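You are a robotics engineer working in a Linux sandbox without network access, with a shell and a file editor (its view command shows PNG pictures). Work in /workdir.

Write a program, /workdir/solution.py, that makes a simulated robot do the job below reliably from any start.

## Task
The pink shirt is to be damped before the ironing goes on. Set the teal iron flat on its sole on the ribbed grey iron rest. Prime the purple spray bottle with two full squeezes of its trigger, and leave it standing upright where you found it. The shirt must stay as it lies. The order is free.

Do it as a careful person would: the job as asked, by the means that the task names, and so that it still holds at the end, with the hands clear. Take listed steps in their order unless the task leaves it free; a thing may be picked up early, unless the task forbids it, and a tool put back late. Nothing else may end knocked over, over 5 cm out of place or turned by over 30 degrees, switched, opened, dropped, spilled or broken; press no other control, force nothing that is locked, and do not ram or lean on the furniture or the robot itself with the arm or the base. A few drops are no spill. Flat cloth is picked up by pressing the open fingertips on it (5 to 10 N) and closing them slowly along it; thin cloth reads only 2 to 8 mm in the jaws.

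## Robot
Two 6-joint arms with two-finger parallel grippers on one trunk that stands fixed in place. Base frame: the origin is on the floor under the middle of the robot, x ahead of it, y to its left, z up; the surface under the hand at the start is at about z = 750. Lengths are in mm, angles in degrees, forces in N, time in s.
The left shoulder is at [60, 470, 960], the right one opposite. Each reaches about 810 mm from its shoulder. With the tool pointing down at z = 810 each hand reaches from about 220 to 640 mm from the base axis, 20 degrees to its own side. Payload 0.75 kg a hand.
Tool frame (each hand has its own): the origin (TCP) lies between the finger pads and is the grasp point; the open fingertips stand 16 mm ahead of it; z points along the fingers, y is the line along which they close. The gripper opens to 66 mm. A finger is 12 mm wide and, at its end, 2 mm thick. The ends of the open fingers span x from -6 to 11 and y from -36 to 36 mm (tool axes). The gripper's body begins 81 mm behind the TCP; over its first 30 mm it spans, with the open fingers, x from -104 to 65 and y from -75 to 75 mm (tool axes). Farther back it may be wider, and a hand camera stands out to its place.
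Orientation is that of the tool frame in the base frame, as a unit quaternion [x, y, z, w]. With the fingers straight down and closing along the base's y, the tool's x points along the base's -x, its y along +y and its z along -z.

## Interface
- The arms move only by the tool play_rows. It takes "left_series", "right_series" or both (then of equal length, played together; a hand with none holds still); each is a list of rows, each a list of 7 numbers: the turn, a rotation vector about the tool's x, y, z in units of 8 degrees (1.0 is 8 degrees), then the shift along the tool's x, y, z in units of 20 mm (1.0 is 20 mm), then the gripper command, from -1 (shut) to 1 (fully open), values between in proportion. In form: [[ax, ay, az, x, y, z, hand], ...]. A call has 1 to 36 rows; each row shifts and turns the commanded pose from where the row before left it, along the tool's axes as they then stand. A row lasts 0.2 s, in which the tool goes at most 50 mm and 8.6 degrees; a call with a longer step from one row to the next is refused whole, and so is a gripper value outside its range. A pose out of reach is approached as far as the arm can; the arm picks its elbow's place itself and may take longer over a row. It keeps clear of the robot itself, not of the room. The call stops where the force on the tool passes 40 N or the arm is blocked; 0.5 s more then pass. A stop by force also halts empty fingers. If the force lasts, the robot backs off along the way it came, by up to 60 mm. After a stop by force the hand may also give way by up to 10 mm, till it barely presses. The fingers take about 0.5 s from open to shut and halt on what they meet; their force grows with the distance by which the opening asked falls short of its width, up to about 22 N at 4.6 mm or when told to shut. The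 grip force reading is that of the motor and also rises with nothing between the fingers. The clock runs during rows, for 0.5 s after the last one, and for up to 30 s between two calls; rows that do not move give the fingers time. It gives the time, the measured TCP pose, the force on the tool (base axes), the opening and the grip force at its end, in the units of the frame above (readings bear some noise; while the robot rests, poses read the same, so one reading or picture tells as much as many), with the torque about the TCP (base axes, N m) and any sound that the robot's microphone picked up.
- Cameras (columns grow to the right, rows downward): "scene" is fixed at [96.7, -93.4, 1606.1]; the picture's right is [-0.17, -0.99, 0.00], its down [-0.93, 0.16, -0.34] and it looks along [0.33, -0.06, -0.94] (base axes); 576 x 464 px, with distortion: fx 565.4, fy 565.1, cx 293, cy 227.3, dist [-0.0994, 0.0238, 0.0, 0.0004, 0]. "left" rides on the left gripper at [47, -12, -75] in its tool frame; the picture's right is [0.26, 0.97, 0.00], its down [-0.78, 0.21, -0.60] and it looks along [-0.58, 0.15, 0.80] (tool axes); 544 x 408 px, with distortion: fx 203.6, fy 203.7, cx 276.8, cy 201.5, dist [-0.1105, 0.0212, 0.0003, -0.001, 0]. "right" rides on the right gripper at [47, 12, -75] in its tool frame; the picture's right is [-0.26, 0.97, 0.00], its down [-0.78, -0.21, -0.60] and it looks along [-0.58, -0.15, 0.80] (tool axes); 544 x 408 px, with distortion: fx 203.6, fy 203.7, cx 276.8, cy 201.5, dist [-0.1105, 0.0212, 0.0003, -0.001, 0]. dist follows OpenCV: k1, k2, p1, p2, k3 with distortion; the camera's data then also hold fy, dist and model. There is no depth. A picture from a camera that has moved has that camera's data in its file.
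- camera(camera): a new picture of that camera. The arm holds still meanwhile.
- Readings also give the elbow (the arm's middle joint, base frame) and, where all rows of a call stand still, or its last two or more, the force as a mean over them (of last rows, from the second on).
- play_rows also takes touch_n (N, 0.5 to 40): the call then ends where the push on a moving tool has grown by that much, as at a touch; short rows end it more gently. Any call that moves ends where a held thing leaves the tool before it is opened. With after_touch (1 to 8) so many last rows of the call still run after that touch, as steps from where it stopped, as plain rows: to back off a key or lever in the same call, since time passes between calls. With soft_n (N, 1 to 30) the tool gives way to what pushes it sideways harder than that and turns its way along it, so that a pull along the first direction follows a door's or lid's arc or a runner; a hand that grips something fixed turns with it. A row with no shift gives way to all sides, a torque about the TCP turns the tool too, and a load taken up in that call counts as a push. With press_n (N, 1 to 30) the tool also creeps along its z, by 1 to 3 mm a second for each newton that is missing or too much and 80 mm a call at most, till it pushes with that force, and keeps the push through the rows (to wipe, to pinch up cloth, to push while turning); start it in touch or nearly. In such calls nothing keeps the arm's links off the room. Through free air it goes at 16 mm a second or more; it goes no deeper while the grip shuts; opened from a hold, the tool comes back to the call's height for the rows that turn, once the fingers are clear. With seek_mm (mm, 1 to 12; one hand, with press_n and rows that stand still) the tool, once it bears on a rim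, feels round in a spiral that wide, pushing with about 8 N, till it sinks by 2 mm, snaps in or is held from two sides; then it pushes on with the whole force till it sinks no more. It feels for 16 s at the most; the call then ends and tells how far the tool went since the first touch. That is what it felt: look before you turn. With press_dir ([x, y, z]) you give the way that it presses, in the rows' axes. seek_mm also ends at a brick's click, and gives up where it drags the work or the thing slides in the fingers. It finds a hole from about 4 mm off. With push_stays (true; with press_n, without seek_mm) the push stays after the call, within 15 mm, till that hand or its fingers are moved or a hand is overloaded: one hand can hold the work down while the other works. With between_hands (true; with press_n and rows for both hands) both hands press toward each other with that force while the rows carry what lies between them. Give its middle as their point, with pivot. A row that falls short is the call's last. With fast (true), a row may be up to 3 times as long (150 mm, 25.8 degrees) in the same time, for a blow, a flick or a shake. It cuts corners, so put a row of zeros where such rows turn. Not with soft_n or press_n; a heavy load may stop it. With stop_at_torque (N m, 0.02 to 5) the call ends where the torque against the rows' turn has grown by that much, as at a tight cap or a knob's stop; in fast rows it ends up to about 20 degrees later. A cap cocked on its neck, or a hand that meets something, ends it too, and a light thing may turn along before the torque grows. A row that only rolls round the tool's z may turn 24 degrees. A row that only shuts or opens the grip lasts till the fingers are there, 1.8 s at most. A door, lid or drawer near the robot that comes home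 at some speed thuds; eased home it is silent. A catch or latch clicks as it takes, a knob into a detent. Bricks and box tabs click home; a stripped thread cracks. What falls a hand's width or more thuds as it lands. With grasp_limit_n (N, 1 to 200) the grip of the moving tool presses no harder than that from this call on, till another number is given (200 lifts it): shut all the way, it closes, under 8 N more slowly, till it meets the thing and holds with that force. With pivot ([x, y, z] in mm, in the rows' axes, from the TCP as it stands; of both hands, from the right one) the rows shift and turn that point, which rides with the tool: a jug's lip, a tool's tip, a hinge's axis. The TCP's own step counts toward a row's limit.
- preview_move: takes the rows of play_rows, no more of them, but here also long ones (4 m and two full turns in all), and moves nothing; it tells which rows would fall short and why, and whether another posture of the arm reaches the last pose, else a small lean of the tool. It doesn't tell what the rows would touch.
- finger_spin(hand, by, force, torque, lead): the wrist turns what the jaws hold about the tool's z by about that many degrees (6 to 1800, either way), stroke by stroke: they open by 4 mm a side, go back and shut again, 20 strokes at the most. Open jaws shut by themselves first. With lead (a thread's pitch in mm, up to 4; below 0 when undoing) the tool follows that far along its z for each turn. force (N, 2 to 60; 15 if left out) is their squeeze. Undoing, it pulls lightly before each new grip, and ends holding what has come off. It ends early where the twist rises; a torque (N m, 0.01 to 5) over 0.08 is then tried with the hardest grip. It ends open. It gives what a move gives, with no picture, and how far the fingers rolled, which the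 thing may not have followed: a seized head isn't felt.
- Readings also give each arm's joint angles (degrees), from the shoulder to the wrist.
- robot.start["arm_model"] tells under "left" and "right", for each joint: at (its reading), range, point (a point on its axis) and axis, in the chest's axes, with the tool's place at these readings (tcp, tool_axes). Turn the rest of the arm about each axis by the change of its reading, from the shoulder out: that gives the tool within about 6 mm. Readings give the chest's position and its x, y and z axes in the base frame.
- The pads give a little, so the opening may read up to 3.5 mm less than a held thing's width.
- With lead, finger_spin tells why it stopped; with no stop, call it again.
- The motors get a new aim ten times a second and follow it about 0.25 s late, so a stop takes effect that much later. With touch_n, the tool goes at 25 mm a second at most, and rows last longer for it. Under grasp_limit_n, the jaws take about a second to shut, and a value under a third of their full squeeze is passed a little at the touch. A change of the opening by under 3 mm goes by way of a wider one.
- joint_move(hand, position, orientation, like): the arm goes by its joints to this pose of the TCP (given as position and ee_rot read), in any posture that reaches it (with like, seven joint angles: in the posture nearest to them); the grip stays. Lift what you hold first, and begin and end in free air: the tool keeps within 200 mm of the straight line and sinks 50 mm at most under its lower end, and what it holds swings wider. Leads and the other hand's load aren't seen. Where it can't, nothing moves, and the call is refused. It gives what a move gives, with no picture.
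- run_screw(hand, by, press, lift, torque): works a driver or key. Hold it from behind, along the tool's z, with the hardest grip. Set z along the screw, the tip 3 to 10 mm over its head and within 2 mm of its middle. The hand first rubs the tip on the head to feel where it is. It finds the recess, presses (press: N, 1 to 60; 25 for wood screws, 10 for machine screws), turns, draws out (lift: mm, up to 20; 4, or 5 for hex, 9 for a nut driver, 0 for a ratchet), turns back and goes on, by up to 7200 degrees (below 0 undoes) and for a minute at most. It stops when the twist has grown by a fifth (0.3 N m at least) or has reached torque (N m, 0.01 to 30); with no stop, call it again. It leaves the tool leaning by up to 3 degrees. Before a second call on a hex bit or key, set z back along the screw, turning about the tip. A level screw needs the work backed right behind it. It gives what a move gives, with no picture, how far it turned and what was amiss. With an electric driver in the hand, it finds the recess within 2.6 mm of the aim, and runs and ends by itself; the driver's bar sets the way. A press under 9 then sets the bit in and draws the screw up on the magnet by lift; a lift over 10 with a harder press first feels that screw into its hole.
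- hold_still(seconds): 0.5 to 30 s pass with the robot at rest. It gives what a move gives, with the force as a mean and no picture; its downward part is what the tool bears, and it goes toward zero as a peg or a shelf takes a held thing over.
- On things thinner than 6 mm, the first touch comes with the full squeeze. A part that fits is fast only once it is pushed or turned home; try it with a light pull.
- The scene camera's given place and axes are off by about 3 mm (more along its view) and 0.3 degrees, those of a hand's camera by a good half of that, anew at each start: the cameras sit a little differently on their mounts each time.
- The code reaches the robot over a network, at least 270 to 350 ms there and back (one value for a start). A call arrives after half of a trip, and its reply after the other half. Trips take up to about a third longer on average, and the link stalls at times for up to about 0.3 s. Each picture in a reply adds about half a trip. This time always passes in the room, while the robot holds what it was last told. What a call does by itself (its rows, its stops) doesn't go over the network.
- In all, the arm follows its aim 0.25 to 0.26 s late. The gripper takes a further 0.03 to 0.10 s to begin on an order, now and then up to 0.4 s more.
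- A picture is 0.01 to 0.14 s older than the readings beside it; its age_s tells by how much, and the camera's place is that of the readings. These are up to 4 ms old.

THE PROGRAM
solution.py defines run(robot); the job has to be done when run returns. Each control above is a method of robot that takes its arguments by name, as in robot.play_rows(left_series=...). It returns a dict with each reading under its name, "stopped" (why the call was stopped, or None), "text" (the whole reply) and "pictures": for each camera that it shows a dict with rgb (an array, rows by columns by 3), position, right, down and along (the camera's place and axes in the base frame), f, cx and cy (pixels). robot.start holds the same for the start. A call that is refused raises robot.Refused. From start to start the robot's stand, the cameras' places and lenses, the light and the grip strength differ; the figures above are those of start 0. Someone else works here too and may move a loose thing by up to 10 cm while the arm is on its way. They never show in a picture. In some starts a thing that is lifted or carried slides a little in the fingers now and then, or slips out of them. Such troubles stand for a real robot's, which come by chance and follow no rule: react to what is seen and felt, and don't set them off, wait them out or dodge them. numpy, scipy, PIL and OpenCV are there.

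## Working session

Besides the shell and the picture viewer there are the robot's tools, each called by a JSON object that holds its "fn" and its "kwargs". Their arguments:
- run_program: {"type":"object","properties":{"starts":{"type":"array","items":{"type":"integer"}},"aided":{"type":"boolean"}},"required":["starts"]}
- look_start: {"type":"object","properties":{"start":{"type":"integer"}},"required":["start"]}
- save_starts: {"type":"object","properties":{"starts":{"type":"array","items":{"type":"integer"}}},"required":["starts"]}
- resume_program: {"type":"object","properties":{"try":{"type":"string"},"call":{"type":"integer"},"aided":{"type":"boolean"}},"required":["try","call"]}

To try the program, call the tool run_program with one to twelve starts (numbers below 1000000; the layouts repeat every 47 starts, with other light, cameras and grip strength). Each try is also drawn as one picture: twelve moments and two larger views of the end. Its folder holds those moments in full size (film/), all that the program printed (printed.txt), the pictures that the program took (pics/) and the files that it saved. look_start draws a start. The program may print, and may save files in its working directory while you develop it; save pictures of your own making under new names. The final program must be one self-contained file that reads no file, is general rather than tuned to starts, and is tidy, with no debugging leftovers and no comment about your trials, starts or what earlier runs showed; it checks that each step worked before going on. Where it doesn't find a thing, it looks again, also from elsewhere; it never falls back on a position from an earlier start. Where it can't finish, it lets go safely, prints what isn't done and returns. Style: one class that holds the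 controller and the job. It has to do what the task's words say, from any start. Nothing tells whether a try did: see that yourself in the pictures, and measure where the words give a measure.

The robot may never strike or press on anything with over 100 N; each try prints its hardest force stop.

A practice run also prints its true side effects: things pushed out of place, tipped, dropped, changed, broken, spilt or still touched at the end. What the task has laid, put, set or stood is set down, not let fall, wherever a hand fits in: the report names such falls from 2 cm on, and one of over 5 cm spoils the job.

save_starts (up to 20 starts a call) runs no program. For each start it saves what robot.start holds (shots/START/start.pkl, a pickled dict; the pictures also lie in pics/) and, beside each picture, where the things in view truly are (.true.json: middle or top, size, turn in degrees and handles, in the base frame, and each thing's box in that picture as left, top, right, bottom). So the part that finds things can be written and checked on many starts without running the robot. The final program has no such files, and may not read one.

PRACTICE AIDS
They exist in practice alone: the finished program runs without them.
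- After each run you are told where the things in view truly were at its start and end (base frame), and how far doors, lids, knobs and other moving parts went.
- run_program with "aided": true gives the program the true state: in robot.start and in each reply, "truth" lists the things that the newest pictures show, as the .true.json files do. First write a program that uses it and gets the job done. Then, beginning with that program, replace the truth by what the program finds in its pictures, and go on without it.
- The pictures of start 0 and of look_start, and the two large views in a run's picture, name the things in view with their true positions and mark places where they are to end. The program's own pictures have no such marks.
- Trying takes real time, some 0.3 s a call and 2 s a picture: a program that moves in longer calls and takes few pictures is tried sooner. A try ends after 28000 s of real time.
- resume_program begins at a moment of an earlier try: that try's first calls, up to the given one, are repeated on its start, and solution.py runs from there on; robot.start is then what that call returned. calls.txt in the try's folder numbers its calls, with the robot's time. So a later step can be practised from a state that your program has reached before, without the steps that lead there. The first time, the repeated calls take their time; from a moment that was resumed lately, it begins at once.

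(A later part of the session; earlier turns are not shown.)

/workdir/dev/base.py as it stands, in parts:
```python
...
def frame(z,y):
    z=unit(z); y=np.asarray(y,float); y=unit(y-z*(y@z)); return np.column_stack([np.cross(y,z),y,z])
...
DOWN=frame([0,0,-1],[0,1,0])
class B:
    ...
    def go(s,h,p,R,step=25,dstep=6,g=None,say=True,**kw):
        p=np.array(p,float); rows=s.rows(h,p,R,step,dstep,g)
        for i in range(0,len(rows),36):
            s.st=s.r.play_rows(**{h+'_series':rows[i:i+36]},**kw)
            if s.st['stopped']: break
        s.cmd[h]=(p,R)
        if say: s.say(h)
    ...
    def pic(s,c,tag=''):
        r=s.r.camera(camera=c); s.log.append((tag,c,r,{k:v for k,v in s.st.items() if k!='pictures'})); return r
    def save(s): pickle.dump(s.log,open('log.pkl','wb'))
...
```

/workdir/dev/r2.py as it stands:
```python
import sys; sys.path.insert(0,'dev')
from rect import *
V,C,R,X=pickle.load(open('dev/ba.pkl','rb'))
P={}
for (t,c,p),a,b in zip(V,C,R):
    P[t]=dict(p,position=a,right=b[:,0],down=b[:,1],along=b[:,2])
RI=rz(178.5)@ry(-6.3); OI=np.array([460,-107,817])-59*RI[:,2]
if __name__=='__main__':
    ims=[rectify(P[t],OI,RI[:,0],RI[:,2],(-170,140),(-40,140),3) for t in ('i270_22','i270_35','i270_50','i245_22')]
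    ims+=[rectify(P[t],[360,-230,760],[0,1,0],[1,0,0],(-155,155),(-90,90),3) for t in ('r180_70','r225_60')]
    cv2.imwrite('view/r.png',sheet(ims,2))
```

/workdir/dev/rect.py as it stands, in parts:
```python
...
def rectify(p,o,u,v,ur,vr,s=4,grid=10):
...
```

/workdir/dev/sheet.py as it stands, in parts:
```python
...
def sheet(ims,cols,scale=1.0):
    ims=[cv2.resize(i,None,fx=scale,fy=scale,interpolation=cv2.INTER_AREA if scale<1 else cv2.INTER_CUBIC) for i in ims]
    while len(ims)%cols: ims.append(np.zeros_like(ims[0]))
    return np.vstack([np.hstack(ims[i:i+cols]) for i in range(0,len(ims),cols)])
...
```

View /workdir/view/log.png

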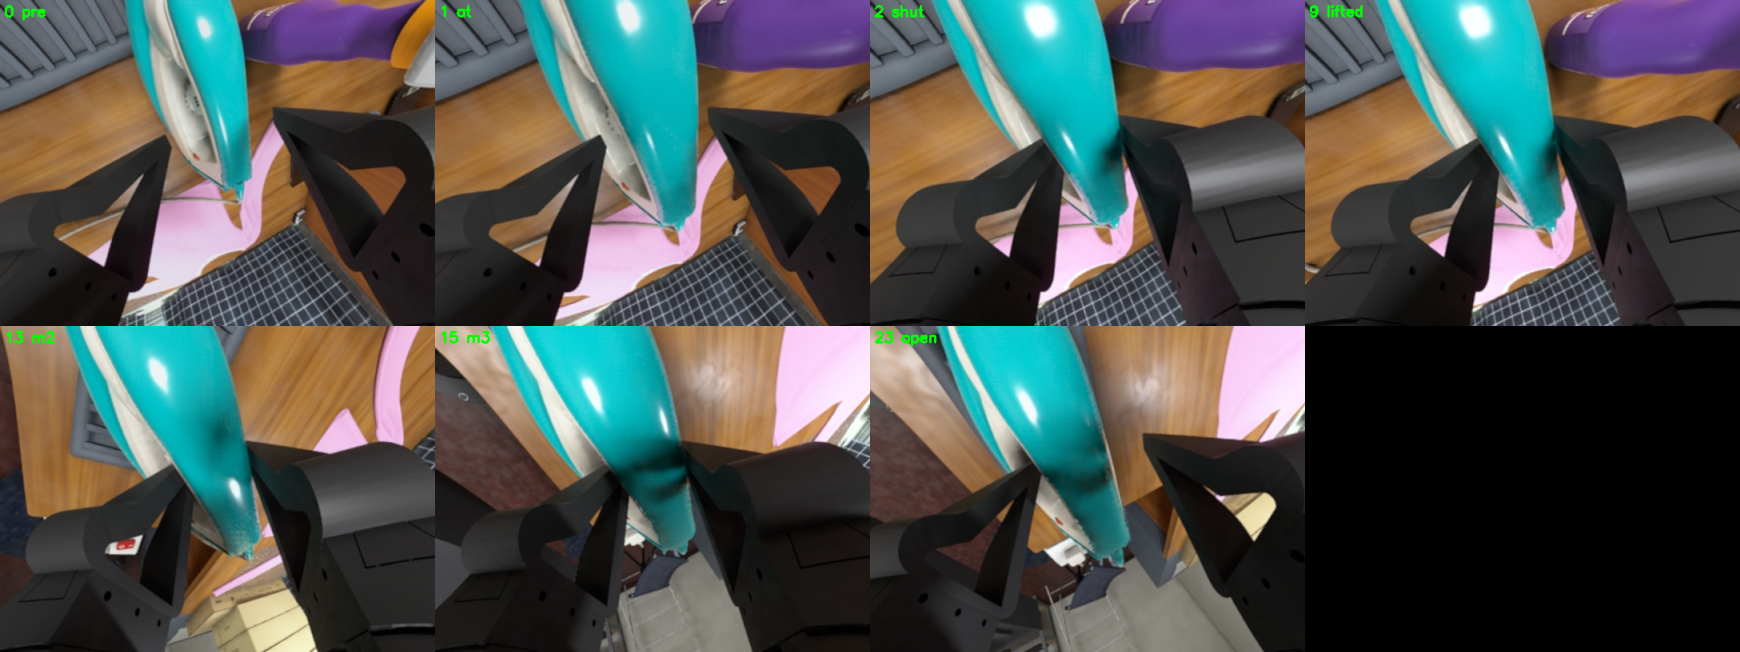

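View /workdir/runs/005_start6/film.png

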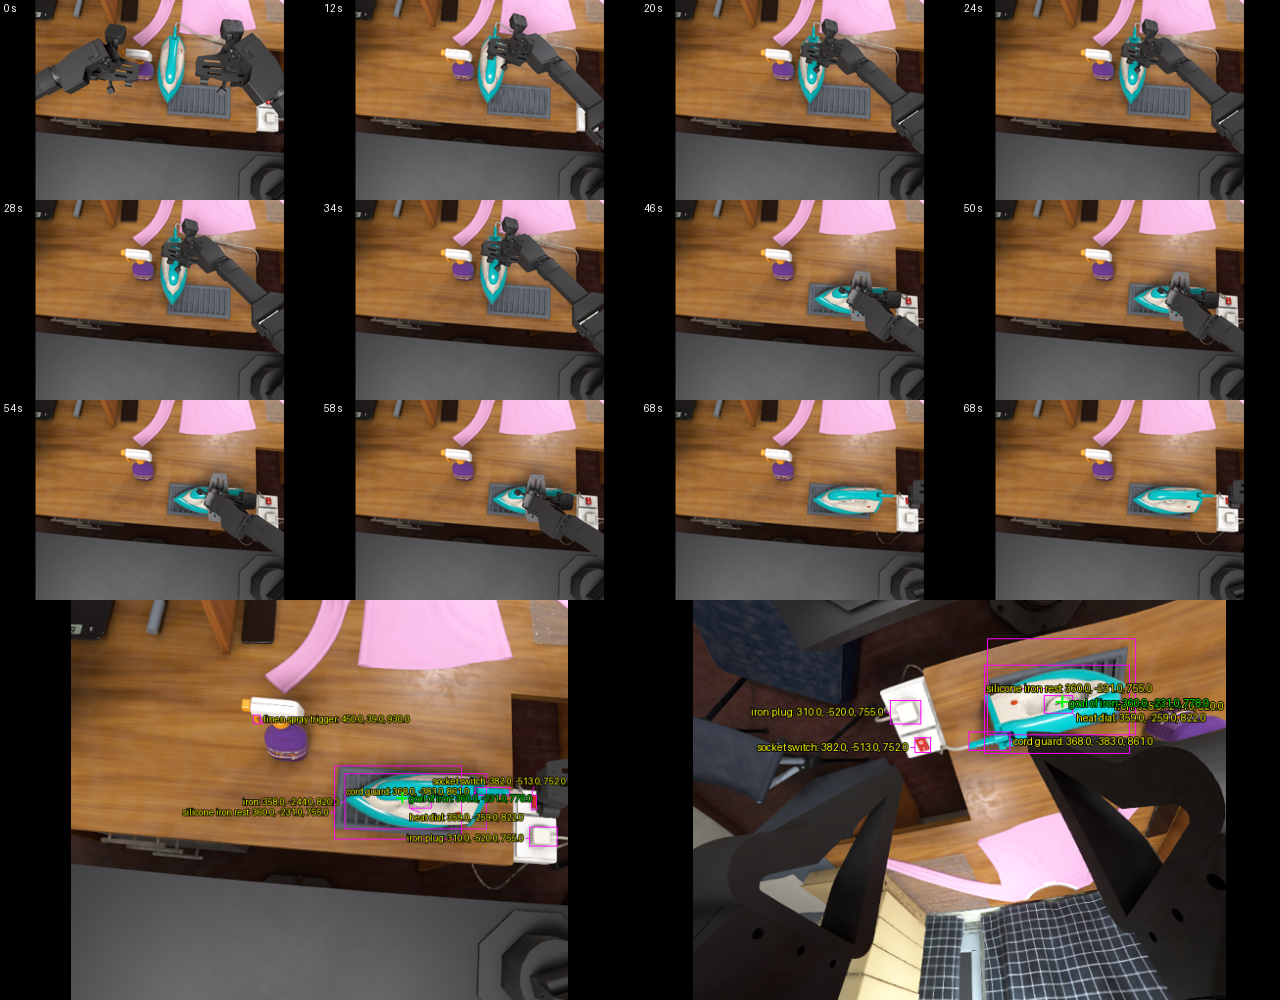

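```bash
cd /workdir; cat > dev/r3.py <<'E'
import sys; sys.path.insert(0,'dev')
from r2 import *
d=pickle.load(open('shots/7/start.pkl','rb')); p=d['pictures']['scene']; O=OI+[100,100,0]
d1=pickle.load(open('shots/1/start.pkl','rb')); p1=d1['pictures']['scene']
ims=[rectify(p1,O+RI[:,2]*z,RI[:,0],RI[:,1],(-170,140),(-70,70),3) for z in (15,100)]
ims+=[rectify(P['i180_70'],OI+RI[:,2]*z,RI[:,0],RI[:,1],(-170,140),(-70,70),3) for z in (15,100)]
a=sheet(ims,2)
L=pickle.load(open('runs/003_start4/log.pkl','rb'))
ims=[rectify(P['b170_40'],[450,0,750],[0,1,0],[0,0,1],(-75,80),(-20,240),3),rectify(P['b180_15'],[450,0,750],[0,1,0],[0,0,1],(-75,80),(-20,240),3),
rectify(P['b90_55'],[450,0,750],[1,0,0],[0,0,1],(-75,80),(-20,240),3),rectify(P['i270_22'],[450,0,750],[1,0,0],[0,0,1],(-75,80),(-20,240),3)]
cv2.imwrite('view/r.png',np.vstack([a,sheet(ims,4)]))
E
python3 dev/r3.py
```

```text
(no output)
```

View /workdir/view/r.png

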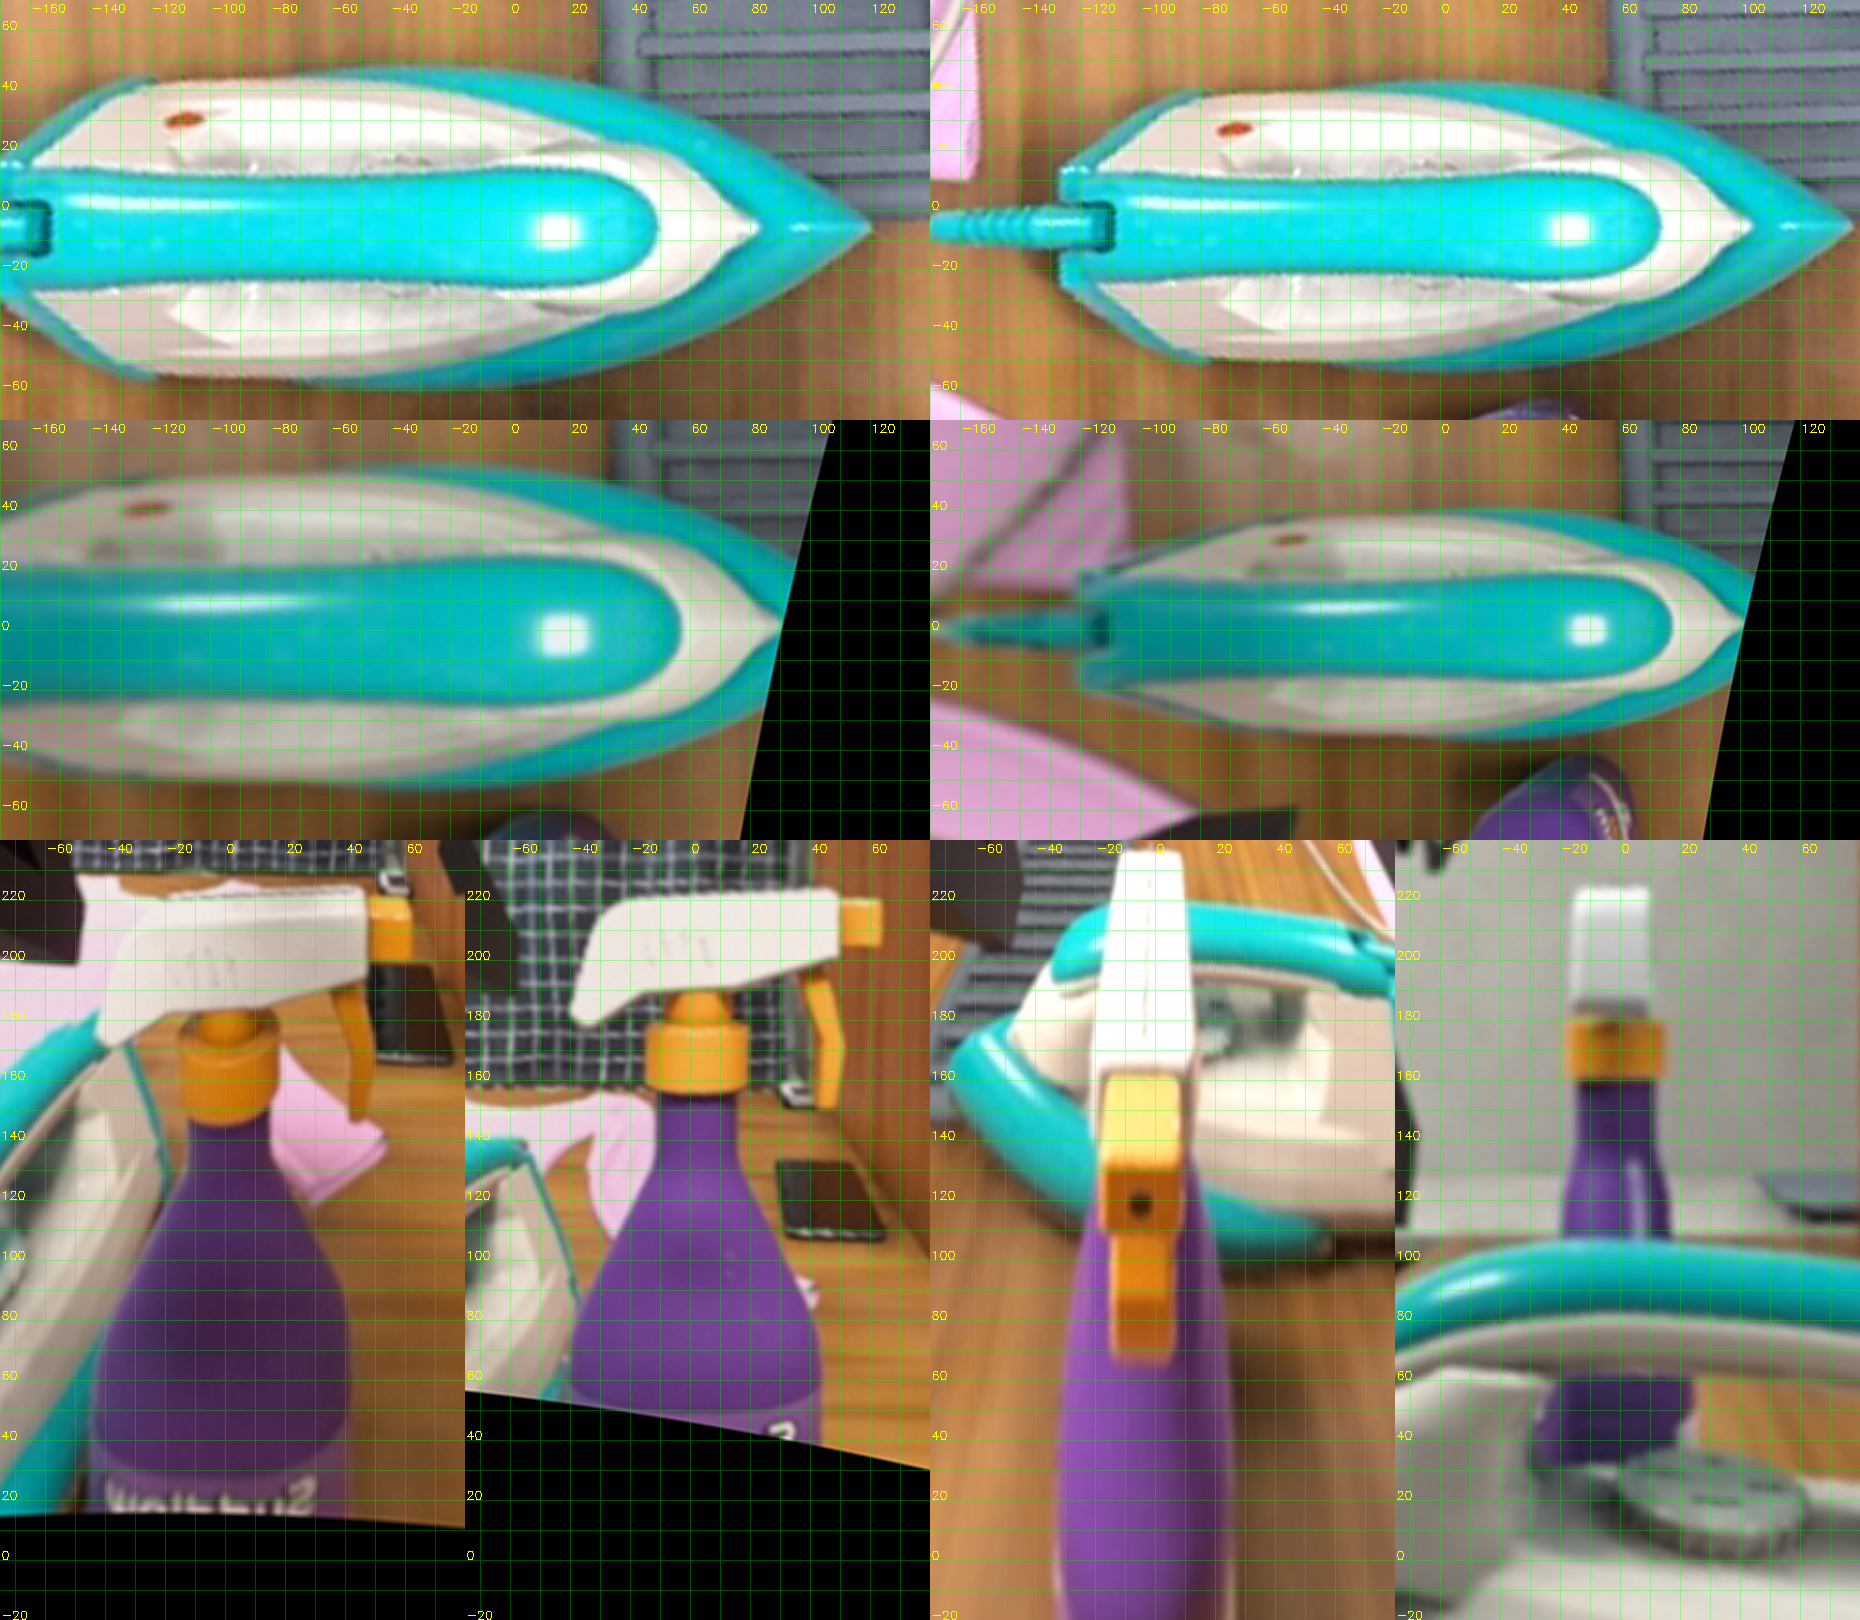

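```bash
cd /workdir; mkdir -p src; cat > src/head.py <<'E'
"""Set the iron flat on its rest and prime the spray bottle with two squeezes of its trigger.

Things are found by fitting coloured shape models to the pictures: the scene camera tells where
they are in the room, and a hand's own camera tells where they are relative to its fingers.
Poses are 4 x 4 matrices; lengths are in mm, angles in degrees.
"""
import itertools

import cv2
import numpy as np
from scipy.interpolate import CubicSpline, make_interp_spline
from scipy.spatial.transform import Rotation

OTHER, TEAL, PURPLE, WHITE, ORANGE, GREY = range(1, 7)

E
cat > src/shapes.py <<'E'
# A loft is the left half of a part, as curves of (x, y, z) points, with the colour between each
# curve and the next. The iron's x runs to its nose, the bottle's to its nozzle; z is up from the foot.
IRON_BODY = [
    [(-78, 0, 0), (-35, 0, 0), (10, 0, 0), (55, 0, 0), (90, 0, 0), (120, 0, 0)],
    [(-78, 47, 0), (-35, 51, 0), (10, 49, 0), (55, 37, 0), (90, 20, 0), (120, 0, 0)],
    [(-78, 49, 6), (-35, 53, 6), (10, 51, 6), (55, 39, 6), (92, 21, 6), (122, 0, 6)],
    [(-78, 50, 12), (-35, 54, 15), (10, 51, 17), (55, 38, 19), (90, 20, 20), (120, 0, 20)],
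    [(-78, 49.5, 16), (-35, 52, 22), (10, 48, 27), (53, 34, 30), (85, 17, 31), (110, 0, 32)],
    [(-78, 49, 20), (-35, 49, 27), (10, 43, 33), (48, 30, 37), (72, 16, 38), (91, 0, 38)],
    [(-78, 44, 45), (-35, 43, 46), (10, 35, 46), (45, 23, 47), (68, 12, 48), (86, 0, 48)],
    [(-78, 0, 54), (-35, 0, 54), (10, 0, 54), (45, 0, 54), (68, 0, 54), (84, 0, 54)],
]
IRON_HANDLE = [
    [(-118, 0, 90), (-80, 0, 88), (-30, 0, 91), (15, 0, 88), (45, 0, 81), (62, 0, 76), (72, 0, 75)],
    [(-118, 12, 90), (-80, 12, 91), (-30, 12, 94), (15, 13, 91), (45, 14, 83), (62, 10, 77), (72, 0, 76)],
    [(-118, 18, 93), (-80, 17, 99), (-30, 16, 103), (15, 17, 100), (45, 18, 91), (64, 12, 82), (73, 0, 78)],
    [(-118, 16, 98), (-80, 15, 107), (-30, 15, 110), (15, 16, 107), (45, 16, 98), (63, 11, 87), (72, 0, 81)],
    [(-118, 9, 103), (-80, 9, 112), (-30, 9, 115), (15, 9, 113), (45, 9, 105), (62, 6, 91), (71, 0, 84)],
    [(-118, 0, 104), (-80, 0, 114), (-30, 0, 117), (15, 0, 115), (45, 0, 107), (62, 0, 93), (70, 0, 86)],
]
IRON_POST = [
    [(32, 0, 52), (30, 0, 82)], [(38, 24, 48), (34, 15, 82)],
    [(66, 14, 48), (60, 12, 77)], [(86, 0, 48), (73, 0, 75)],
]
IRON_REAR = [
    [(-116, 0, 15), (-78, 0, 15)], [(-116, 46, 15), (-78, 48, 18)], [(-116, 38, 48), (-78, 43, 46)],
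    [(-114, 17, 92), (-78, 15, 92)], [(-114, 0, 92), (-78, 0, 92)],
]
IRON_HEEL = [
    [(-123, 0, 11), (-116, 0, 11)], [(-123, 49, 11), (-116, 49, 11)], [(-123, 39, 48), (-116, 39, 48)],
    [(-121, 19, 95), (-114, 19, 95)], [(-121, 0, 95), (-114, 0, 95)],
]
IRON_CORD_GUARD = [
    [(-122, 0, 94), (-168, 0, 88)], [(-122, 6, 100), (-168, 4, 92)], [(-122, 0, 106), (-168, 0, 96)],
]
# A lathe is a stack of ellipses, each (z, half length, half width).
BOTTLE_BODY = [(0, 37, 24), (8, 40, 26), (62, 40, 26), (80, 37, 24.5), (100, 28.5, 21), (120, 18.5, 16.5),
               (134, 13.5, 13), (160, 13, 13)]
BOTTLE_COLLAR = [(160, 16, 16), (180, 16, 16)]
BOTTLE_STEM = [(180, 9.5, 9.5), (192, 9.5, 9.5)]
# A slab is a row of cuts through a flat part, each two (x, z) points and the half width.
BOTTLE_HEAD = [((-40, 183), (-39, 190), 11), ((-33, 180), (-34, 210), 11.5), ((-18, 192), (-24, 221), 11.5),
               ((14, 192), (14, 223), 11.5), ((46, 202), (46, 224), 11)]
BOTTLE_NOZZLE = [((46, 204), (46, 219), 8), ((59, 204), (59, 219), 8)]
BOTTLE_TRIGGER = [((38.5, 151), (44.5, 151), 7), ((41, 170), (48, 170), 7), ((32, 198), (40, 199), 7)]
REST_SLAB = [((-125, 0), (-125, 11), 65), ((125, 0), (125, 11), 65)]
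E
cat > src/geom.py <<'E'


def unit(v):
    return np.asarray(v, float) / np.linalg.norm(v)


def ramp(x, low, high):
    return np.clip((x - low) / (high - low), 0, 1)


def shift(x=0.0, y=0.0, z=0.0):
    pose = np.eye(4)
    pose[:3, 3] = x, y, z
    return pose


def turn(x=0.0, y=0.0, z=0.0):
    pose = np.eye(4)
    pose[:3, :3] = Rotation.from_rotvec([x, y, z], degrees=True).as_matrix()
    return pose


def inverse(pose):
    return np.linalg.inv(pose)


def carry(pose, points):
    return np.asarray(points, float) @ pose[:3, :3].T + pose[:3, 3]


def heading(pose):
    return np.degrees(np.arctan2(pose[1, 0], pose[0, 0]))


def tilt(pose):
    return np.degrees(np.arccos(np.clip(pose[2, 2], -1, 1)))


def difference(pose, start):
    """The shift and the turn, in base axes, that take start to pose."""
    rotation = Rotation.from_matrix(pose[:3, :3] @ start[:3, :3].T)
    return np.r_[pose[:3, 3] - start[:3, 3], rotation.as_rotvec(degrees=True)]


def moved(pose, step):
    """The pose after a step of the kind that difference() gives."""
    result = turn(*step[3:]) @ pose
    result[:3, 3] = pose[:3, 3] + step[:3]
    return result


def skin(grid, colours):
    """Outward-facing quads over a grid of closed rings, with both ends capped."""
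    caps = [[ring.mean(0) + (ring - ring.mean(0)) * k for k in (0, 0.4, 0.75)] for ring in grid[[0, -1]]]
    grid = np.concatenate([caps[0], grid, caps[1][::-1]])
    quads = np.stack([grid[:-1, :-1], grid[1:, :-1], grid[1:, 1:], grid[:-1, 1:]], 2)
    colours = np.broadcast_to(colours, quads.shape[:2]).ravel()
    quads = quads.reshape(-1, 4, 3)
    volume = np.sum(np.cross(quads[:, 2] - quads[:, 0], quads[:, 3] - quads[:, 1]) * quads.mean(1))
    return (quads if volume > 0 else quads[:, ::-1]), colours


def divide(rows, parts, smooth=False):
    """Put further rows between each row and the next."""
    at = np.arange(len(rows))
    curve = CubicSpline(at, rows) if smooth else make_interp_spline(at, rows, k=1)
    return curve(np.linspace(0, at[-1], at[-1] * parts + 1))


def loft(curves, colours, along, around, smooth=False):
    half = divide(divide(np.array(curves, float), around).swapaxes(0, 1), along, smooth)
    colours = np.repeat(np.broadcast_to(colours, len(curves) - 1), around)
    return skin(np.concatenate([half, half[:, -2::-1] * [1, -1, 1]], 1), np.r_[colours, colours[::-1]])


def lathe(rings, colour, along):
    z, length, width = divide(np.array(rings, float), along).T[:, :, None]
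    angle = np.linspace(0, 2 * np.pi, 29)
    return skin(np.stack([length * np.cos(angle), width * np.sin(angle), z + 0 * angle], 2), colour)


def slab(cuts, colour, along, around):
    curves = [[(cut[end][0], cut[2] * out, cut[end][1]) for cut in cuts]
              for end, out in ((0, 0), (0, 1), (1, 1), (1, 0))]
    return loft(curves, colour, along, around)


def join(*parts):
    return tuple(np.concatenate(column) for column in zip(*parts))


def iron_shape():
    return join(loft(IRON_BODY, [OTHER, OTHER, TEAL, TEAL, TEAL, OTHER, OTHER], 5, 2, True),
                loft(IRON_HANDLE, [OTHER, OTHER, TEAL, TEAL, TEAL], 5, 1, True),
                loft(IRON_POST, OTHER, 3, 2), loft(IRON_REAR, OTHER, 4, 4),
                loft(IRON_HEEL, TEAL, 1, 4), loft(IRON_CORD_GUARD, TEAL, 4, 1))


def bottle_shape():
    return join(lathe(BOTTLE_BODY, PURPLE, 3), lathe(BOTTLE_COLLAR, ORANGE, 3), lathe(BOTTLE_STEM, ORANGE, 3),
                slab(BOTTLE_HEAD, WHITE, 4, 3), slab(BOTTLE_NOZZLE, ORANGE, 2, 2),
                slab(BOTTLE_TRIGGER, ORANGE, 4, 1))


def rest_shape():
    return slab(REST_SLAB, GREY, 16, 4)


def likeness(rgb, colour):
    """How far pixels have this colour, from 1 down to -1 for what may plainly border on it."""
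    red, green, blue = np.moveaxis(np.asarray(rgb, np.float32), -1, 0)
    top = np.maximum(np.maximum(red, green), blue) + 10
    low = np.minimum(np.minimum(red, green), blue)
    if colour == GREY:
        grey = ramp((blue - red) / top, -0.15, -0.05) * ramp(low / top, 0.4, 0.55) * ramp(top, 35, 55)
        return grey * ramp(top, 235, 215) - ramp((red - blue) / top, 0.12, 0.3)
    if colour == TEAL:
        share = ramp((np.minimum(green, blue) - red) / top, 0.18, 0.38)
    elif colour == PURPLE:
        share = (ramp((blue - green) / top, 0.12, 0.25) * ramp((red - green) / top, 0.02, 0.1)
                 * ramp((blue - red) / top, 0.02, 0.12))
    elif colour == WHITE:
        share = ramp(low / top, 0.62, 0.78) * ramp(top, 80, 130)
    else:
        share = ramp((red - blue) / top, 0.3, 0.5) * ramp(green / top, 0.35, 0.5)
    return 2 * share - 1


def camera_pose(picture):
    pose = shift(*picture["position"])
    axes = np.column_stack([picture["right"], picture["down"], picture["along"]])
    pose[:3, :3] = Rotation.from_matrix(axes).as_matrix()
    return pose


def project(picture, points):
    seen = carry(inverse(camera_pose(picture)), points)
    x, y = np.moveaxis(np.clip(seen[..., :2] / np.maximum(seen[..., 2:], 1), -4, 4), -1, 0)
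    k1, k2, p1, p2, k3 = picture["dist"]
    r = x * x + y * y
    radial = 1 + r * (k1 + r * (k2 + r * k3))
    return np.stack([picture["cx"] + picture["f"] * (x * radial + 2 * p1 * x * y + p2 * (r + 2 * x * x)),
                     picture["cy"] + picture["fy"] * (y * radial + 2 * p2 * x * y + p1 * (r + 2 * y * y))], -1)


def sight_lines(picture, pixels):
    lens = np.array([[picture["f"], 0, picture["cx"]], [0, picture["fy"], picture["cy"]], [0, 0, 1]])
    flat = cv2.undistortPointsIter(np.asarray(pixels, float).reshape(-1, 1, 2), lens, np.array(picture["dist"]),
                                   None, None, (cv2.TERM_CRITERIA_COUNT, 30, 0)).reshape(-1, 2)
    lines = np.c_[flat, np.ones(len(flat))] @ camera_pose(picture)[:3, :3].T
    return lines / np.linalg.norm(lines, axis=1, keepdims=True)


def sample(picture, pixels):
    pixels = pixels.astype(np.float32)
    return cv2.remap(picture["rgb"].astype(np.float32), pixels[..., 0], pixels[..., 1], cv2.INTER_LINEAR,
                     borderMode=cv2.BORDER_REPLICATE)


def render(picture, shape, pose, zoom=1):
    """For each pixel the number of the quad seen there (-1 for none); also each quad's distance."""
    quads = carry(pose, shape[0])
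    offset = quads.mean(1) - picture["position"]
    distance = np.linalg.norm(offset, axis=1)
    facing = np.sum(np.cross(quads[:, 2] - quads[:, 0], quads[:, 3] - quads[:, 1]) * offset, 1) < 0
    shown = np.flatnonzero(facing & (offset @ picture["along"] > 0.35 * distance + 5))
    shown = shown[np.argsort(-distance[shown])]
    corners = np.rint(((project(picture, quads[shown]) + 0.5) * zoom - 0.5) * 16).astype(np.int32)
    canvas = np.full(np.multiply(picture["rgb"].shape[:2], zoom), -1, np.int16)
    for number, polygon in zip(shown.tolist(), corners):
        cv2.fillConvexPoly(canvas, polygon, number, cv2.LINE_8, 4)
    return canvas, distance


def outline(picture, shape, pose, zoom=3):
    """Points on the borders of the shape's colours: pixel, outward normal, place, colour and quad."""
    canvas, distance = render(picture, shape, pose, zoom)
    paint = np.r_[shape[1], 0].astype(np.uint8)[canvas]
    distance = np.r_[distance, np.inf]
    limit = np.array(canvas.shape[::-1]) - 1
    rows = [np.zeros((0, 6))]
    for colour in set(shape[1].tolist()) - {OTHER}:
        mask = cv2.morphologyEx((paint == colour).astype(np.uint8), cv2.MORPH_OPEN, np.ones((3, 3)))
        for chain in cv2.findContours(mask, cv2.RETR_LIST, cv2.CHAIN_APPROX_NONE)[0]:
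            chain = chain[:, 0]
            tangent = (np.roll(chain, -2 * zoom, 0) - np.roll(chain, 2 * zoom, 0))[::3 * zoom]
            chain, span = chain[::3 * zoom], np.linalg.norm(tangent, axis=1, keepdims=True)
            normal = tangent[:, ::-1] * [-1, 1] / np.maximum(span, 1)
            x, y = np.clip(np.rint(chain + 2 * zoom * normal), 0, limit).astype(int).T
            quad = canvas[chain[:, 1], chain[:, 0]]
            good = ((span[:, 0] > 3.4 * zoom) & (paint[y, x] != colour) & (distance[canvas[y, x]] > distance[quad] - 15)
                    & np.all((chain > 4 * zoom) & (chain < limit - 4 * zoom), 1))
            rows.append(np.c_[(chain + 0.5) / zoom - 0.5, normal, np.full(len(quad), colour), quad][good])
    rows = np.concatenate(rows)
    if "fingers" in picture:
        rows = rows[picture["fingers"][rows[:, 1].astype(int), rows[:, 0].astype(int)] == 0]
    pixel, quad = rows[:, :2], rows[:, 5].astype(int)
    place = picture["position"] + sight_lines(picture, pixel) * distance[quad, None] if len(rows) else rows[:, :3]
    return pixel, rows[:, 2:4], place, rows[:, 4].astype(int), quad


def find_edges(picture, pixel, normal, colour, reach):
    """How far along each normal that colour really ends, and whether such an edge was seen."""
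    steps = np.arange(-reach - 3, reach + 3.1, 0.5)
    strip = sample(picture, pixel[:, None] + steps[:, None] * normal[:, None])
    like = np.zeros(strip.shape[:2])
    for each in set(colour.tolist()):
        like[colour == each] = likeness(strip[colour == each], each)
    slope = np.linalg.norm(strip[:, 2:] - strip[:, :-2], axis=2)
    inside = np.maximum(like[:, :-12], like[:, 3:-9])
    outside = np.minimum(like[:, 12:], like[:, 9:-3])
    fitting = ramp(inside, -0.2, 0.6) * ramp(-outside, -0.2, 0.6)
    score = fitting * np.sqrt(slope[:, 5:-5]) * np.exp(-(steps[6:-6] / reach) ** 2)
    best, row = score.argmax(1), np.arange(len(pixel))
    near = best[:, None] + 5 + np.arange(-3, 4)
    weight = slope[row[:, None], near] ** 2 + 1e-6
    offset = np.sum(weight * steps[near + 1], 1) / weight.sum(1)
    return offset, (fitting[row, best] > 0.4) & (slope[row, best + 5] > 5)


def edge_slopes(picture, normal, place, centre):
    """Pixels by which each edge point goes outward for each part of a step of the pose."""
    along = np.stack([np.sum((project(picture, place + axis) - project(picture, place - axis)) * normal, 1)
                      for axis in np.eye(3) / 2], 1)
    return np.c_[along, np.radians(np.cross(place - centre, along))]


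def fit(picture, shape, guess, spread, reaches=(10, 7, 4, 3, 2.5), start=None):
    """The pose near guess (give or take spread) that matches the picture, and the share of edges met."""
    pose = guess if start is None else start
    prior = 1 / np.broadcast_to(spread, 6) ** 2.0
    share = 0.0
    for reach in reaches:
        pixel, normal, place, colour, _ = outline(picture, shape, pose, 3 if reach < 5 else 2)
        if len(pixel) < 15:
            return pose, 0.0
        offset, seen = find_edges(picture, pixel, normal, colour, reach)
        slopes = edge_slopes(picture, normal, place, pose[:3, 3])
        drift, step = difference(pose, guess), np.zeros(6)
        for scale in np.geomspace(reach, max(0.6, reach / 5), 6):
            weight = seen / (1 + ((offset - slopes @ step) / scale) ** 2) ** 2 / (2 * scale) ** 2
            step = np.linalg.solve(slopes.T * weight @ slopes + np.diag(prior), slopes.T * weight @ offset - prior * drift)
        pose = moved(pose, step)
        share = np.mean((seen & (np.abs(offset - slopes @ step) < 1.2))[colour != ORANGE])
    return pose, share
E
cat src/head.py src/shapes.py src/geom.py > dev/G.py
cat > dev/viz.py <<'E'
import numpy as np,cv2
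def draw(G,p,shape,pose,size=400,label='',reach=3,full=False):
    px,n,pl,col,q=G.outline(p,shape,pose)
    if len(px)==0: return np.zeros((size,size,3),np.uint8)
    off,seen=G.find_edges(p,px,n,col,reach)
    lo,hi=px.min(0),px.max(0); c=(lo+hi)/2; s=size/((hi-lo).max()*1.1+14)
    A=np.array([[s,0,size/2-s*c[0]],[0,s,size/2-s*c[1]]])
    im=cv2.warpAffine(p['rgb'][:,:,::-1],A,(size,size),flags=cv2.INTER_CUBIC)
    for a,o,k in zip(px,off,seen):
        u=(a-c)*s+size/2
        cv2.circle(im,tuple(np.rint(u*16).astype(int)),22,(0,255,0) if k and abs(o)<1.2 else (0,0,255),-1,cv2.LINE_AA,4)
    cv2.putText(im,label,(4,16),0,.5,(0,0,0),3);cv2.putText(im,label,(4,16),0,.5,(0,255,255),1)
    return im
E
cat > dev/t3.py <<'E'
import sys,time; sys.path.insert(0,'dev')
from r2 import *
import G; from viz import draw
I=G.shift(*OI)@G.turn(z=178.5)@G.turn(y=-6.3); Bt=G.shift(450,0,750)@G.turn(z=90); Rs=G.shift(360,-230,750)@G.turn(z=90)
si,sb,sr=G.iron_shape(),G.bottle_shape(),G.rest_shape(); print(len(si[0]),len(sb[0]),len(sr[0]))
ims=[]; sc=pickle.load(open('shots/1/start.pkl','rb'))['pictures']['scene']
for sh,T,tags in ((si,I,['i270_22','i270_50','i215_60','i180_70','g25_30_70','sc']),(sb,Bt,['b170_40','b180_-5','b110_50','i180_55','sc']),(sr,Rs,['sc'])):
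  for t in tags:
    p=sc if t=='sc' else P[t]; T0=G.shift(100,100)@T if t=='sc' else T
    t0=time.time(); T1,q=G.fit(p,sh,T0,[6,6,6,2,2,2]); print(t,G.difference(T1,T0),round(q,2),round(time.time()-t0,2))
    ims.append(draw(G,p,sh,T1,440,t))
cv2.imwrite('view/r.png',sheet(ims,4))
E
python3 dev/t3.py
```

```text
1920 1836 528
i270_22 [-0.9 -5.5  1.7 -0.7 -0.4 -0.1] 0.87 0.05
i270_50 [-0.3 -3.5  3.  -0.3  0.7  0.4] 0.88 0.03
i215_60 [-1.4 -0.4  2.1  0.4 -2.  -0.5] 0.78 0.04
i180_70 [-3.6 -1.2  1.2 -0.3  0.8  0.5] 0.74 0.04
g25_30_70 [-4.6 -0.6  2.2  0.1 -0.   0.6] 0.64 0.04
sc [ 3.2  6.   4.2  0.4 -0.6  0. ] 0.81 0.04
b170_40 [-2.1 -1.4 -3.  -0.5  1.3 -1.4] 0.57 0.04
b180_-5 [-2.2  6.1  1.   1.6 -0.4  0.1] 0.41 0.04
b110_50 [-4.3 -0.7 -2.7  0.5  1.  -0.8] 0.59 0.04
i180_55 [-0.2  3.7  0.3  1.  -0.6 -0.2] 0.38 0.04
sc [ 2.6  2.8 -0.4  0.1  0.  -0.3] 0.58 0.05
sc [ 2.9  4.8 -6.8  0.2  0.8 -0.4] 0.67 0.03
```

View /workdir/view/r.png

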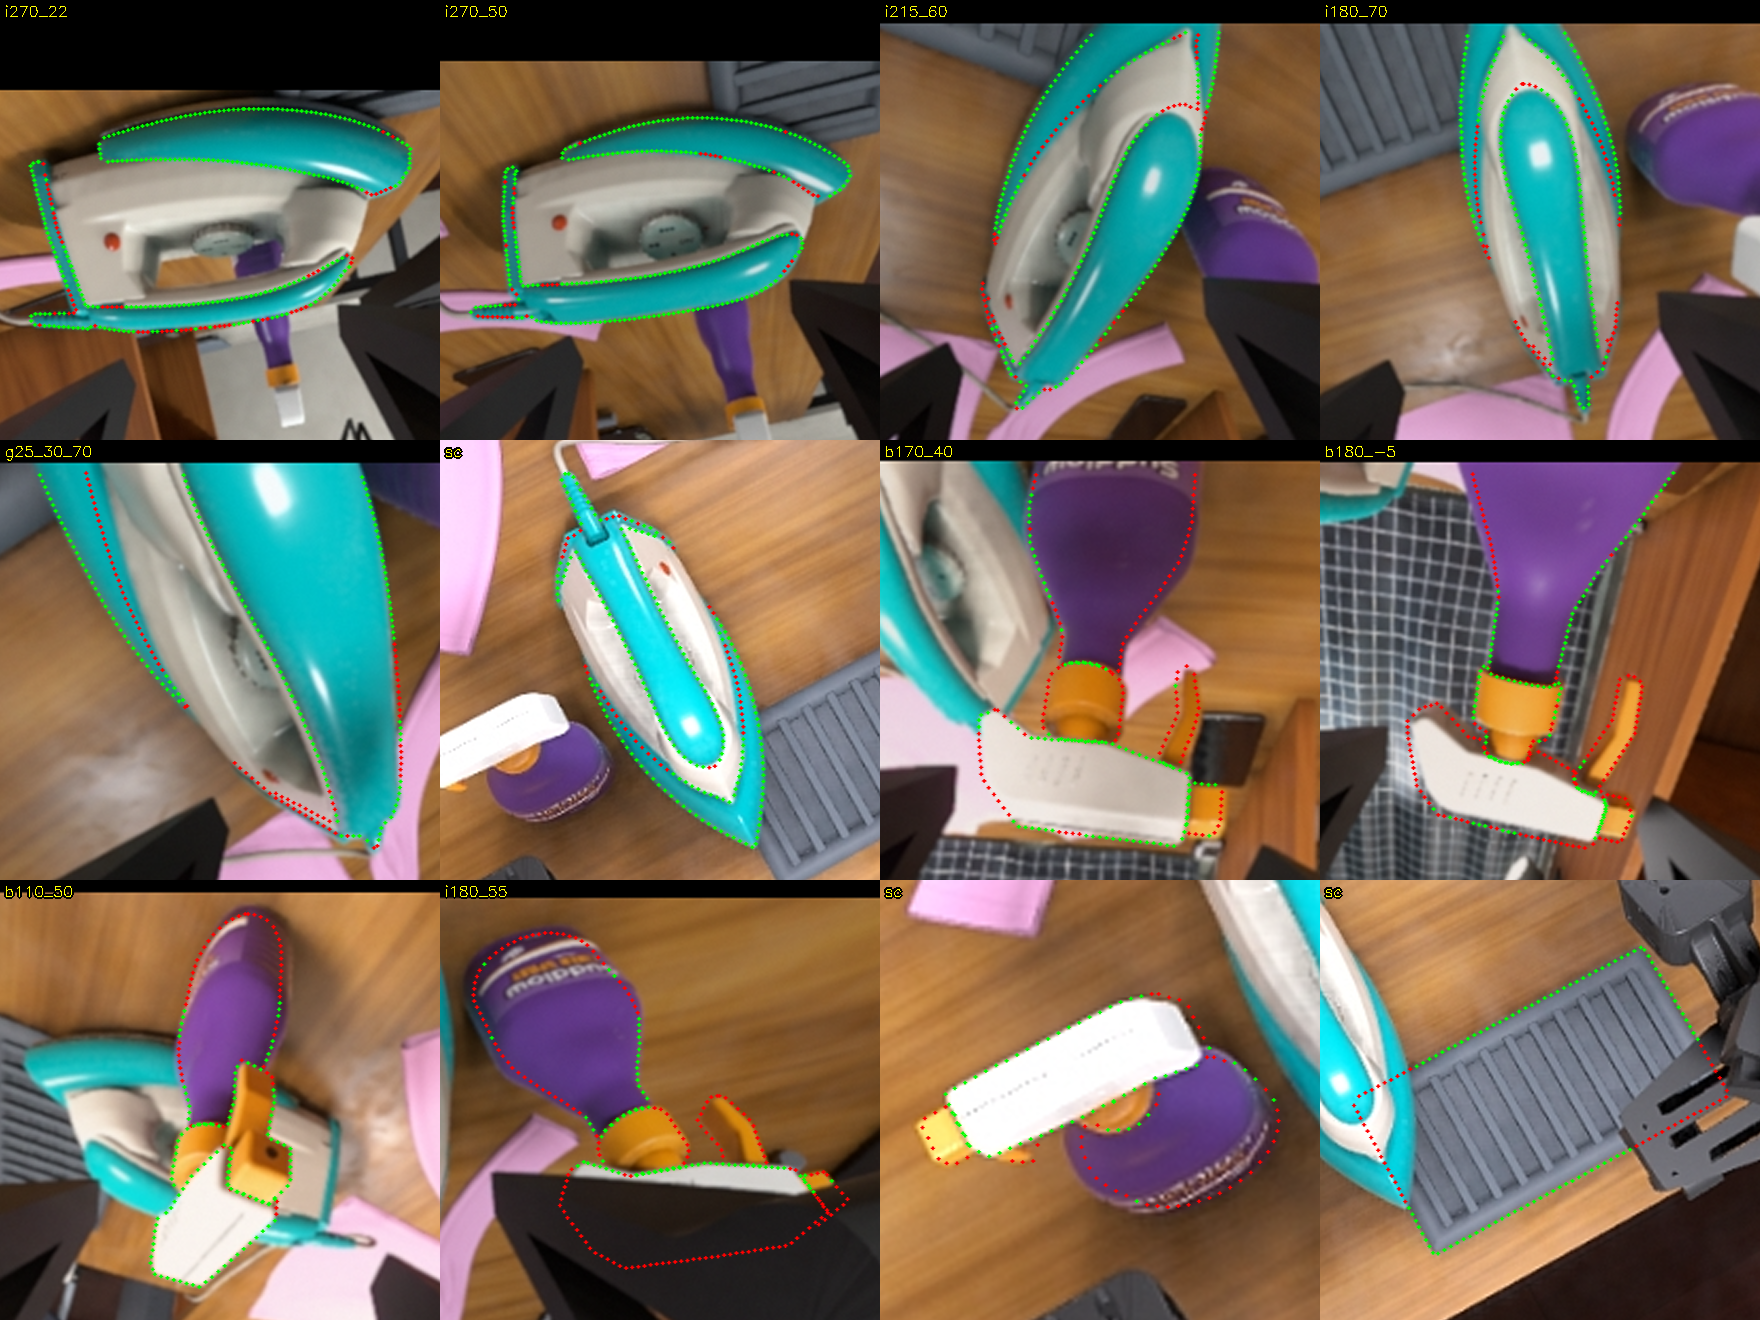

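```bash
cd /workdir; cat > dev/e4.py <<'E'
def run(robot):
    b=B(robot)
    b.go('left',[330,200,1080],DOWN); b.go('right',[330,-200,1080],DOWN)
    HL=frame([1,-.8,0],[0,1,0]); HR=frame([1,.8,0],[0,1,0])
    b.go('left',[420,70,1100],HL); b.go('right',[420,-110,1100],HR)
    for g in (1,.5,0,-.5,-1,1):
        for h in ('left','right'):
            b.go(h,*b.cmd[h],g=g); b.st=robot.hold_still(seconds=.5); b.pic(h,f'g{g}')
    b.go('right',[400,-80,1030],frame([1,.3,0],[0,1,0]));b.go('left',[470,10,1110],frame([1,-.3,0],[0,1,0])); b.pic('right','see'); b.pic('scene','see')
    b.save()
E
cat dev/base.py dev/e4.py > solution.py
```

```text
(no output)
```

{"fn": "run_program", "kwargs": {"starts": [9]}}

```text
start 9: the program ran to its end; ended at 55 s after 44 calls; force stops 0; side effects: none; picture: runs/006_start9/film.png
truly, at the start (base frame, mm): iron middle [460.0, -57.0, 817.0], turned 179.0 degrees; silicone iron rest middle [360.0, -180.0, 755.0], turned -90.0 degrees; linen spray trigger middle [450.0, 89.0, 930.0], turned to -0.0 degrees (shut 0.0, open 20.0); linen spray middle [450.0, 58.0, 862.0], turned -90.0 degrees; heat dial middle [475.0, -57.0, 817.0], turned to 0.0 degrees (shut 0.0, open 270.0); cord guard middle [602.0, -60.0, 842.0], turned to -10.0 degrees (shut -10.0, open 100.0); socket switch middle [382.0, -463.0, 752.0], turned to 12.0 degrees (shut -12.0, open 12.0); iron plug middle [310.0, -470.0, 755.0], turned 0.0 degrees; iron cord middle [496.0, -409.0, 616.0]
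truly, at the end (base frame, mm): iron middle [460.0, -57.0, 817.0], turned 179.0 degrees; silicone iron rest middle [360.0, -180.0, 755.0], turned -90.0 degrees; heat dial middle [475.0, -57.0, 817.0], turned to 0.0 degrees (shut 0.0, open 270.0); linen spray middle [450.0, 58.0, 862.0], turned -90.0 degrees; cord guard middle [602.0, -60.0, 842.0], turned to -10.0 degrees (shut -10.0, open 100.0); rubber stamp middle [720.0, 270.0, 1149.0], turned -90.0 degrees
truly, parts that move: linen spray trigger turns from 0 (shut) to 20 (open) degrees: -0 at the start, -0 to -0 on the way, -0 at the end; heat dial turns from 0 (shut) to 270 (open) degrees: 0 at the start, 0 to 0 on the way, 0 at the end; cord guard turns from -10 (shut) to 100 (open) degrees: -10 at the start, -10 to -10 on the way, -10 at the end; socket switch turns from -12 (shut) to 12 (open) degrees: 12 at the start, 12 to 12 on the way, 12 at the end
.9 0.0 q [53.6, 4.1, 0.0, 115.8, -152.4, 33.3, 156.5] None []
 right t 16.3 cmd [ 420. -110. 1100.] err [-2.4  0.3  4.5] rot [ 0.1 -0.5  0.2] F [0.1, 1.0, 6.2] M [-0.24, 0.31, 0.08] w 65.7 0.0 q [49.3, -0.9, 0.0, 122.6, -161.0, 33.5, 163.6] None []
 left t 19.7 cmd [ 420.   70. 1100.] err [-2.5 -0.1  5.5] rot [-0.5  0.1 -0.3] F [-2.3, 1.2, 4.1] M [0.11, 0.26, -0.02] w 50.0 0.0 q [53.6, 4.2, 0.0, 115.9, -152.7, 33.4, 157.1] None []
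 right t 22.9 cmd [ 420. -110. 1100.] err [-2.   0.3  3. ] rot [ 0.1 -0.1  0.2] F [-2.3, 0.8, 1.8] M [0.28, -0.27, -0.18] w 49.9 0.0 q [49.2, -0.8, 0.0, 122.7, -161.0, 33.6, 164.0] None []
 left t 26.1 cmd [ 420.   70. 1100.] err [-1.1  1.4  5.6] rot [-0.6 -0.2  0.2] F [-0.1, 3.2, 4.4] M [0.28, 0.25, -0.23] w 32.8 0.1 q [53.6, 4.3, 0.0, 115.9, -152.1, 33.9, 156.4] None []
 right t 29.3 cmd [ 420. -110. 1100.] err [-2.3  0.   1.8] rot [-0.1 -0.1  0.3] F [-2.3, -0.4, 2.2] M [-0.01, 0.18, -0.04] w 32.9 0.2 q [49.2, -0.8, 0.0, 122.8, -161.3, 33.5, 164.0] None []
 left t 32.5 cmd [ 420.   70. 1100.] err [-1.2  0.9  3.3] rot [-0.3  0.2  0.2] F [-3.2, 4.2, 0.8] M [-0.12, -0.25, 0.04] w 17.0 0.1 q [53.6, 4.4, 0.0, 116.0, -151.8, 33.6, 156.2] None []
 right t 35.7 cmd [ 420. -110. 1100.] err [-1.  -1.1  1.2] rot [0.2 0.1 0. ] F [-2.2, -2.9, 3.2] M [0.0, 0.18, -0.01] w 15.8 0.0 q [49.1, -0.7, 0.0, 122.9, -160.6, 33.7, 163.7] None []
 left t 38.8 cmd [ 420.   70. 1100.] err [-1.2  0.6  3.2] rot [-0.3  0.2  0.2] F [-2.6, 1.2, 2.3] M [0.08, 0.31, -0.07] w 0.0 25.8 q [53.6, 4.4, 0.0, 115.9, -151.8, 33.5, 156.2] None []
 right t 41.9 cmd [ 420. -110. 1100.] err [-1.1 -0.8  0.9] rot [ 0.1 -0.  -0.1] F [-1.8, -2.5, 2.9] M [-0.07, 0.22, 0.01] w 0.0 25.9 q [49.2, -0.7, 0.0, 122.8, -160.6, 33.7, 163.7] None []
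 left t 45.3 cmd [ 420.   70. 1100.] err [-1.   0.5  2.9] rot [-0.3  0.2  0.2] F [-2.5, 2.9, 1.1] M [-0.03, 0.09, 0.06] w 65.9 0.1 q [53.6, 4.5, 0.0, 115.9, -151.9, 33.6, 156.2] None []
 right t 48.6 cmd [ 420. -110. 1100.] err [-1.1 -0.9  0.7] rot [-0.   0.  -0.2] F [-2.2, -2.7, 1.0] M [0.05, -0.06, 0.01] w 65.8 0.0 q [49.2, -0.6, 0.0, 122.8, -160.6, 33.7, 163.7] None []
 right t 52.1 cmd [ 400.  -80. 1030.] err [-0.3 -2.1  1.2] rot [-0.3  0.1  0.5] F [-4.4, -12.0, 2.2] M [-0.12, 0.23, 0.29] w 65.8 0.1 q [65.7, 15.6, 0.0, 116.4, -120.5, 60.4, 140.0] None []
 left t 53.9 cmd [ 470.   10. 1110.] err [-2.   1.8  4.7] rot [ 0.   0.  -0.4] F [-6.2, 14.1, -0.8] M [0.07, 0.07, -0.38] w 65.9 0.1 q [61.5, 22.8, 0.0, 86.4, -108.6, 47.5, 116.4] None []
```

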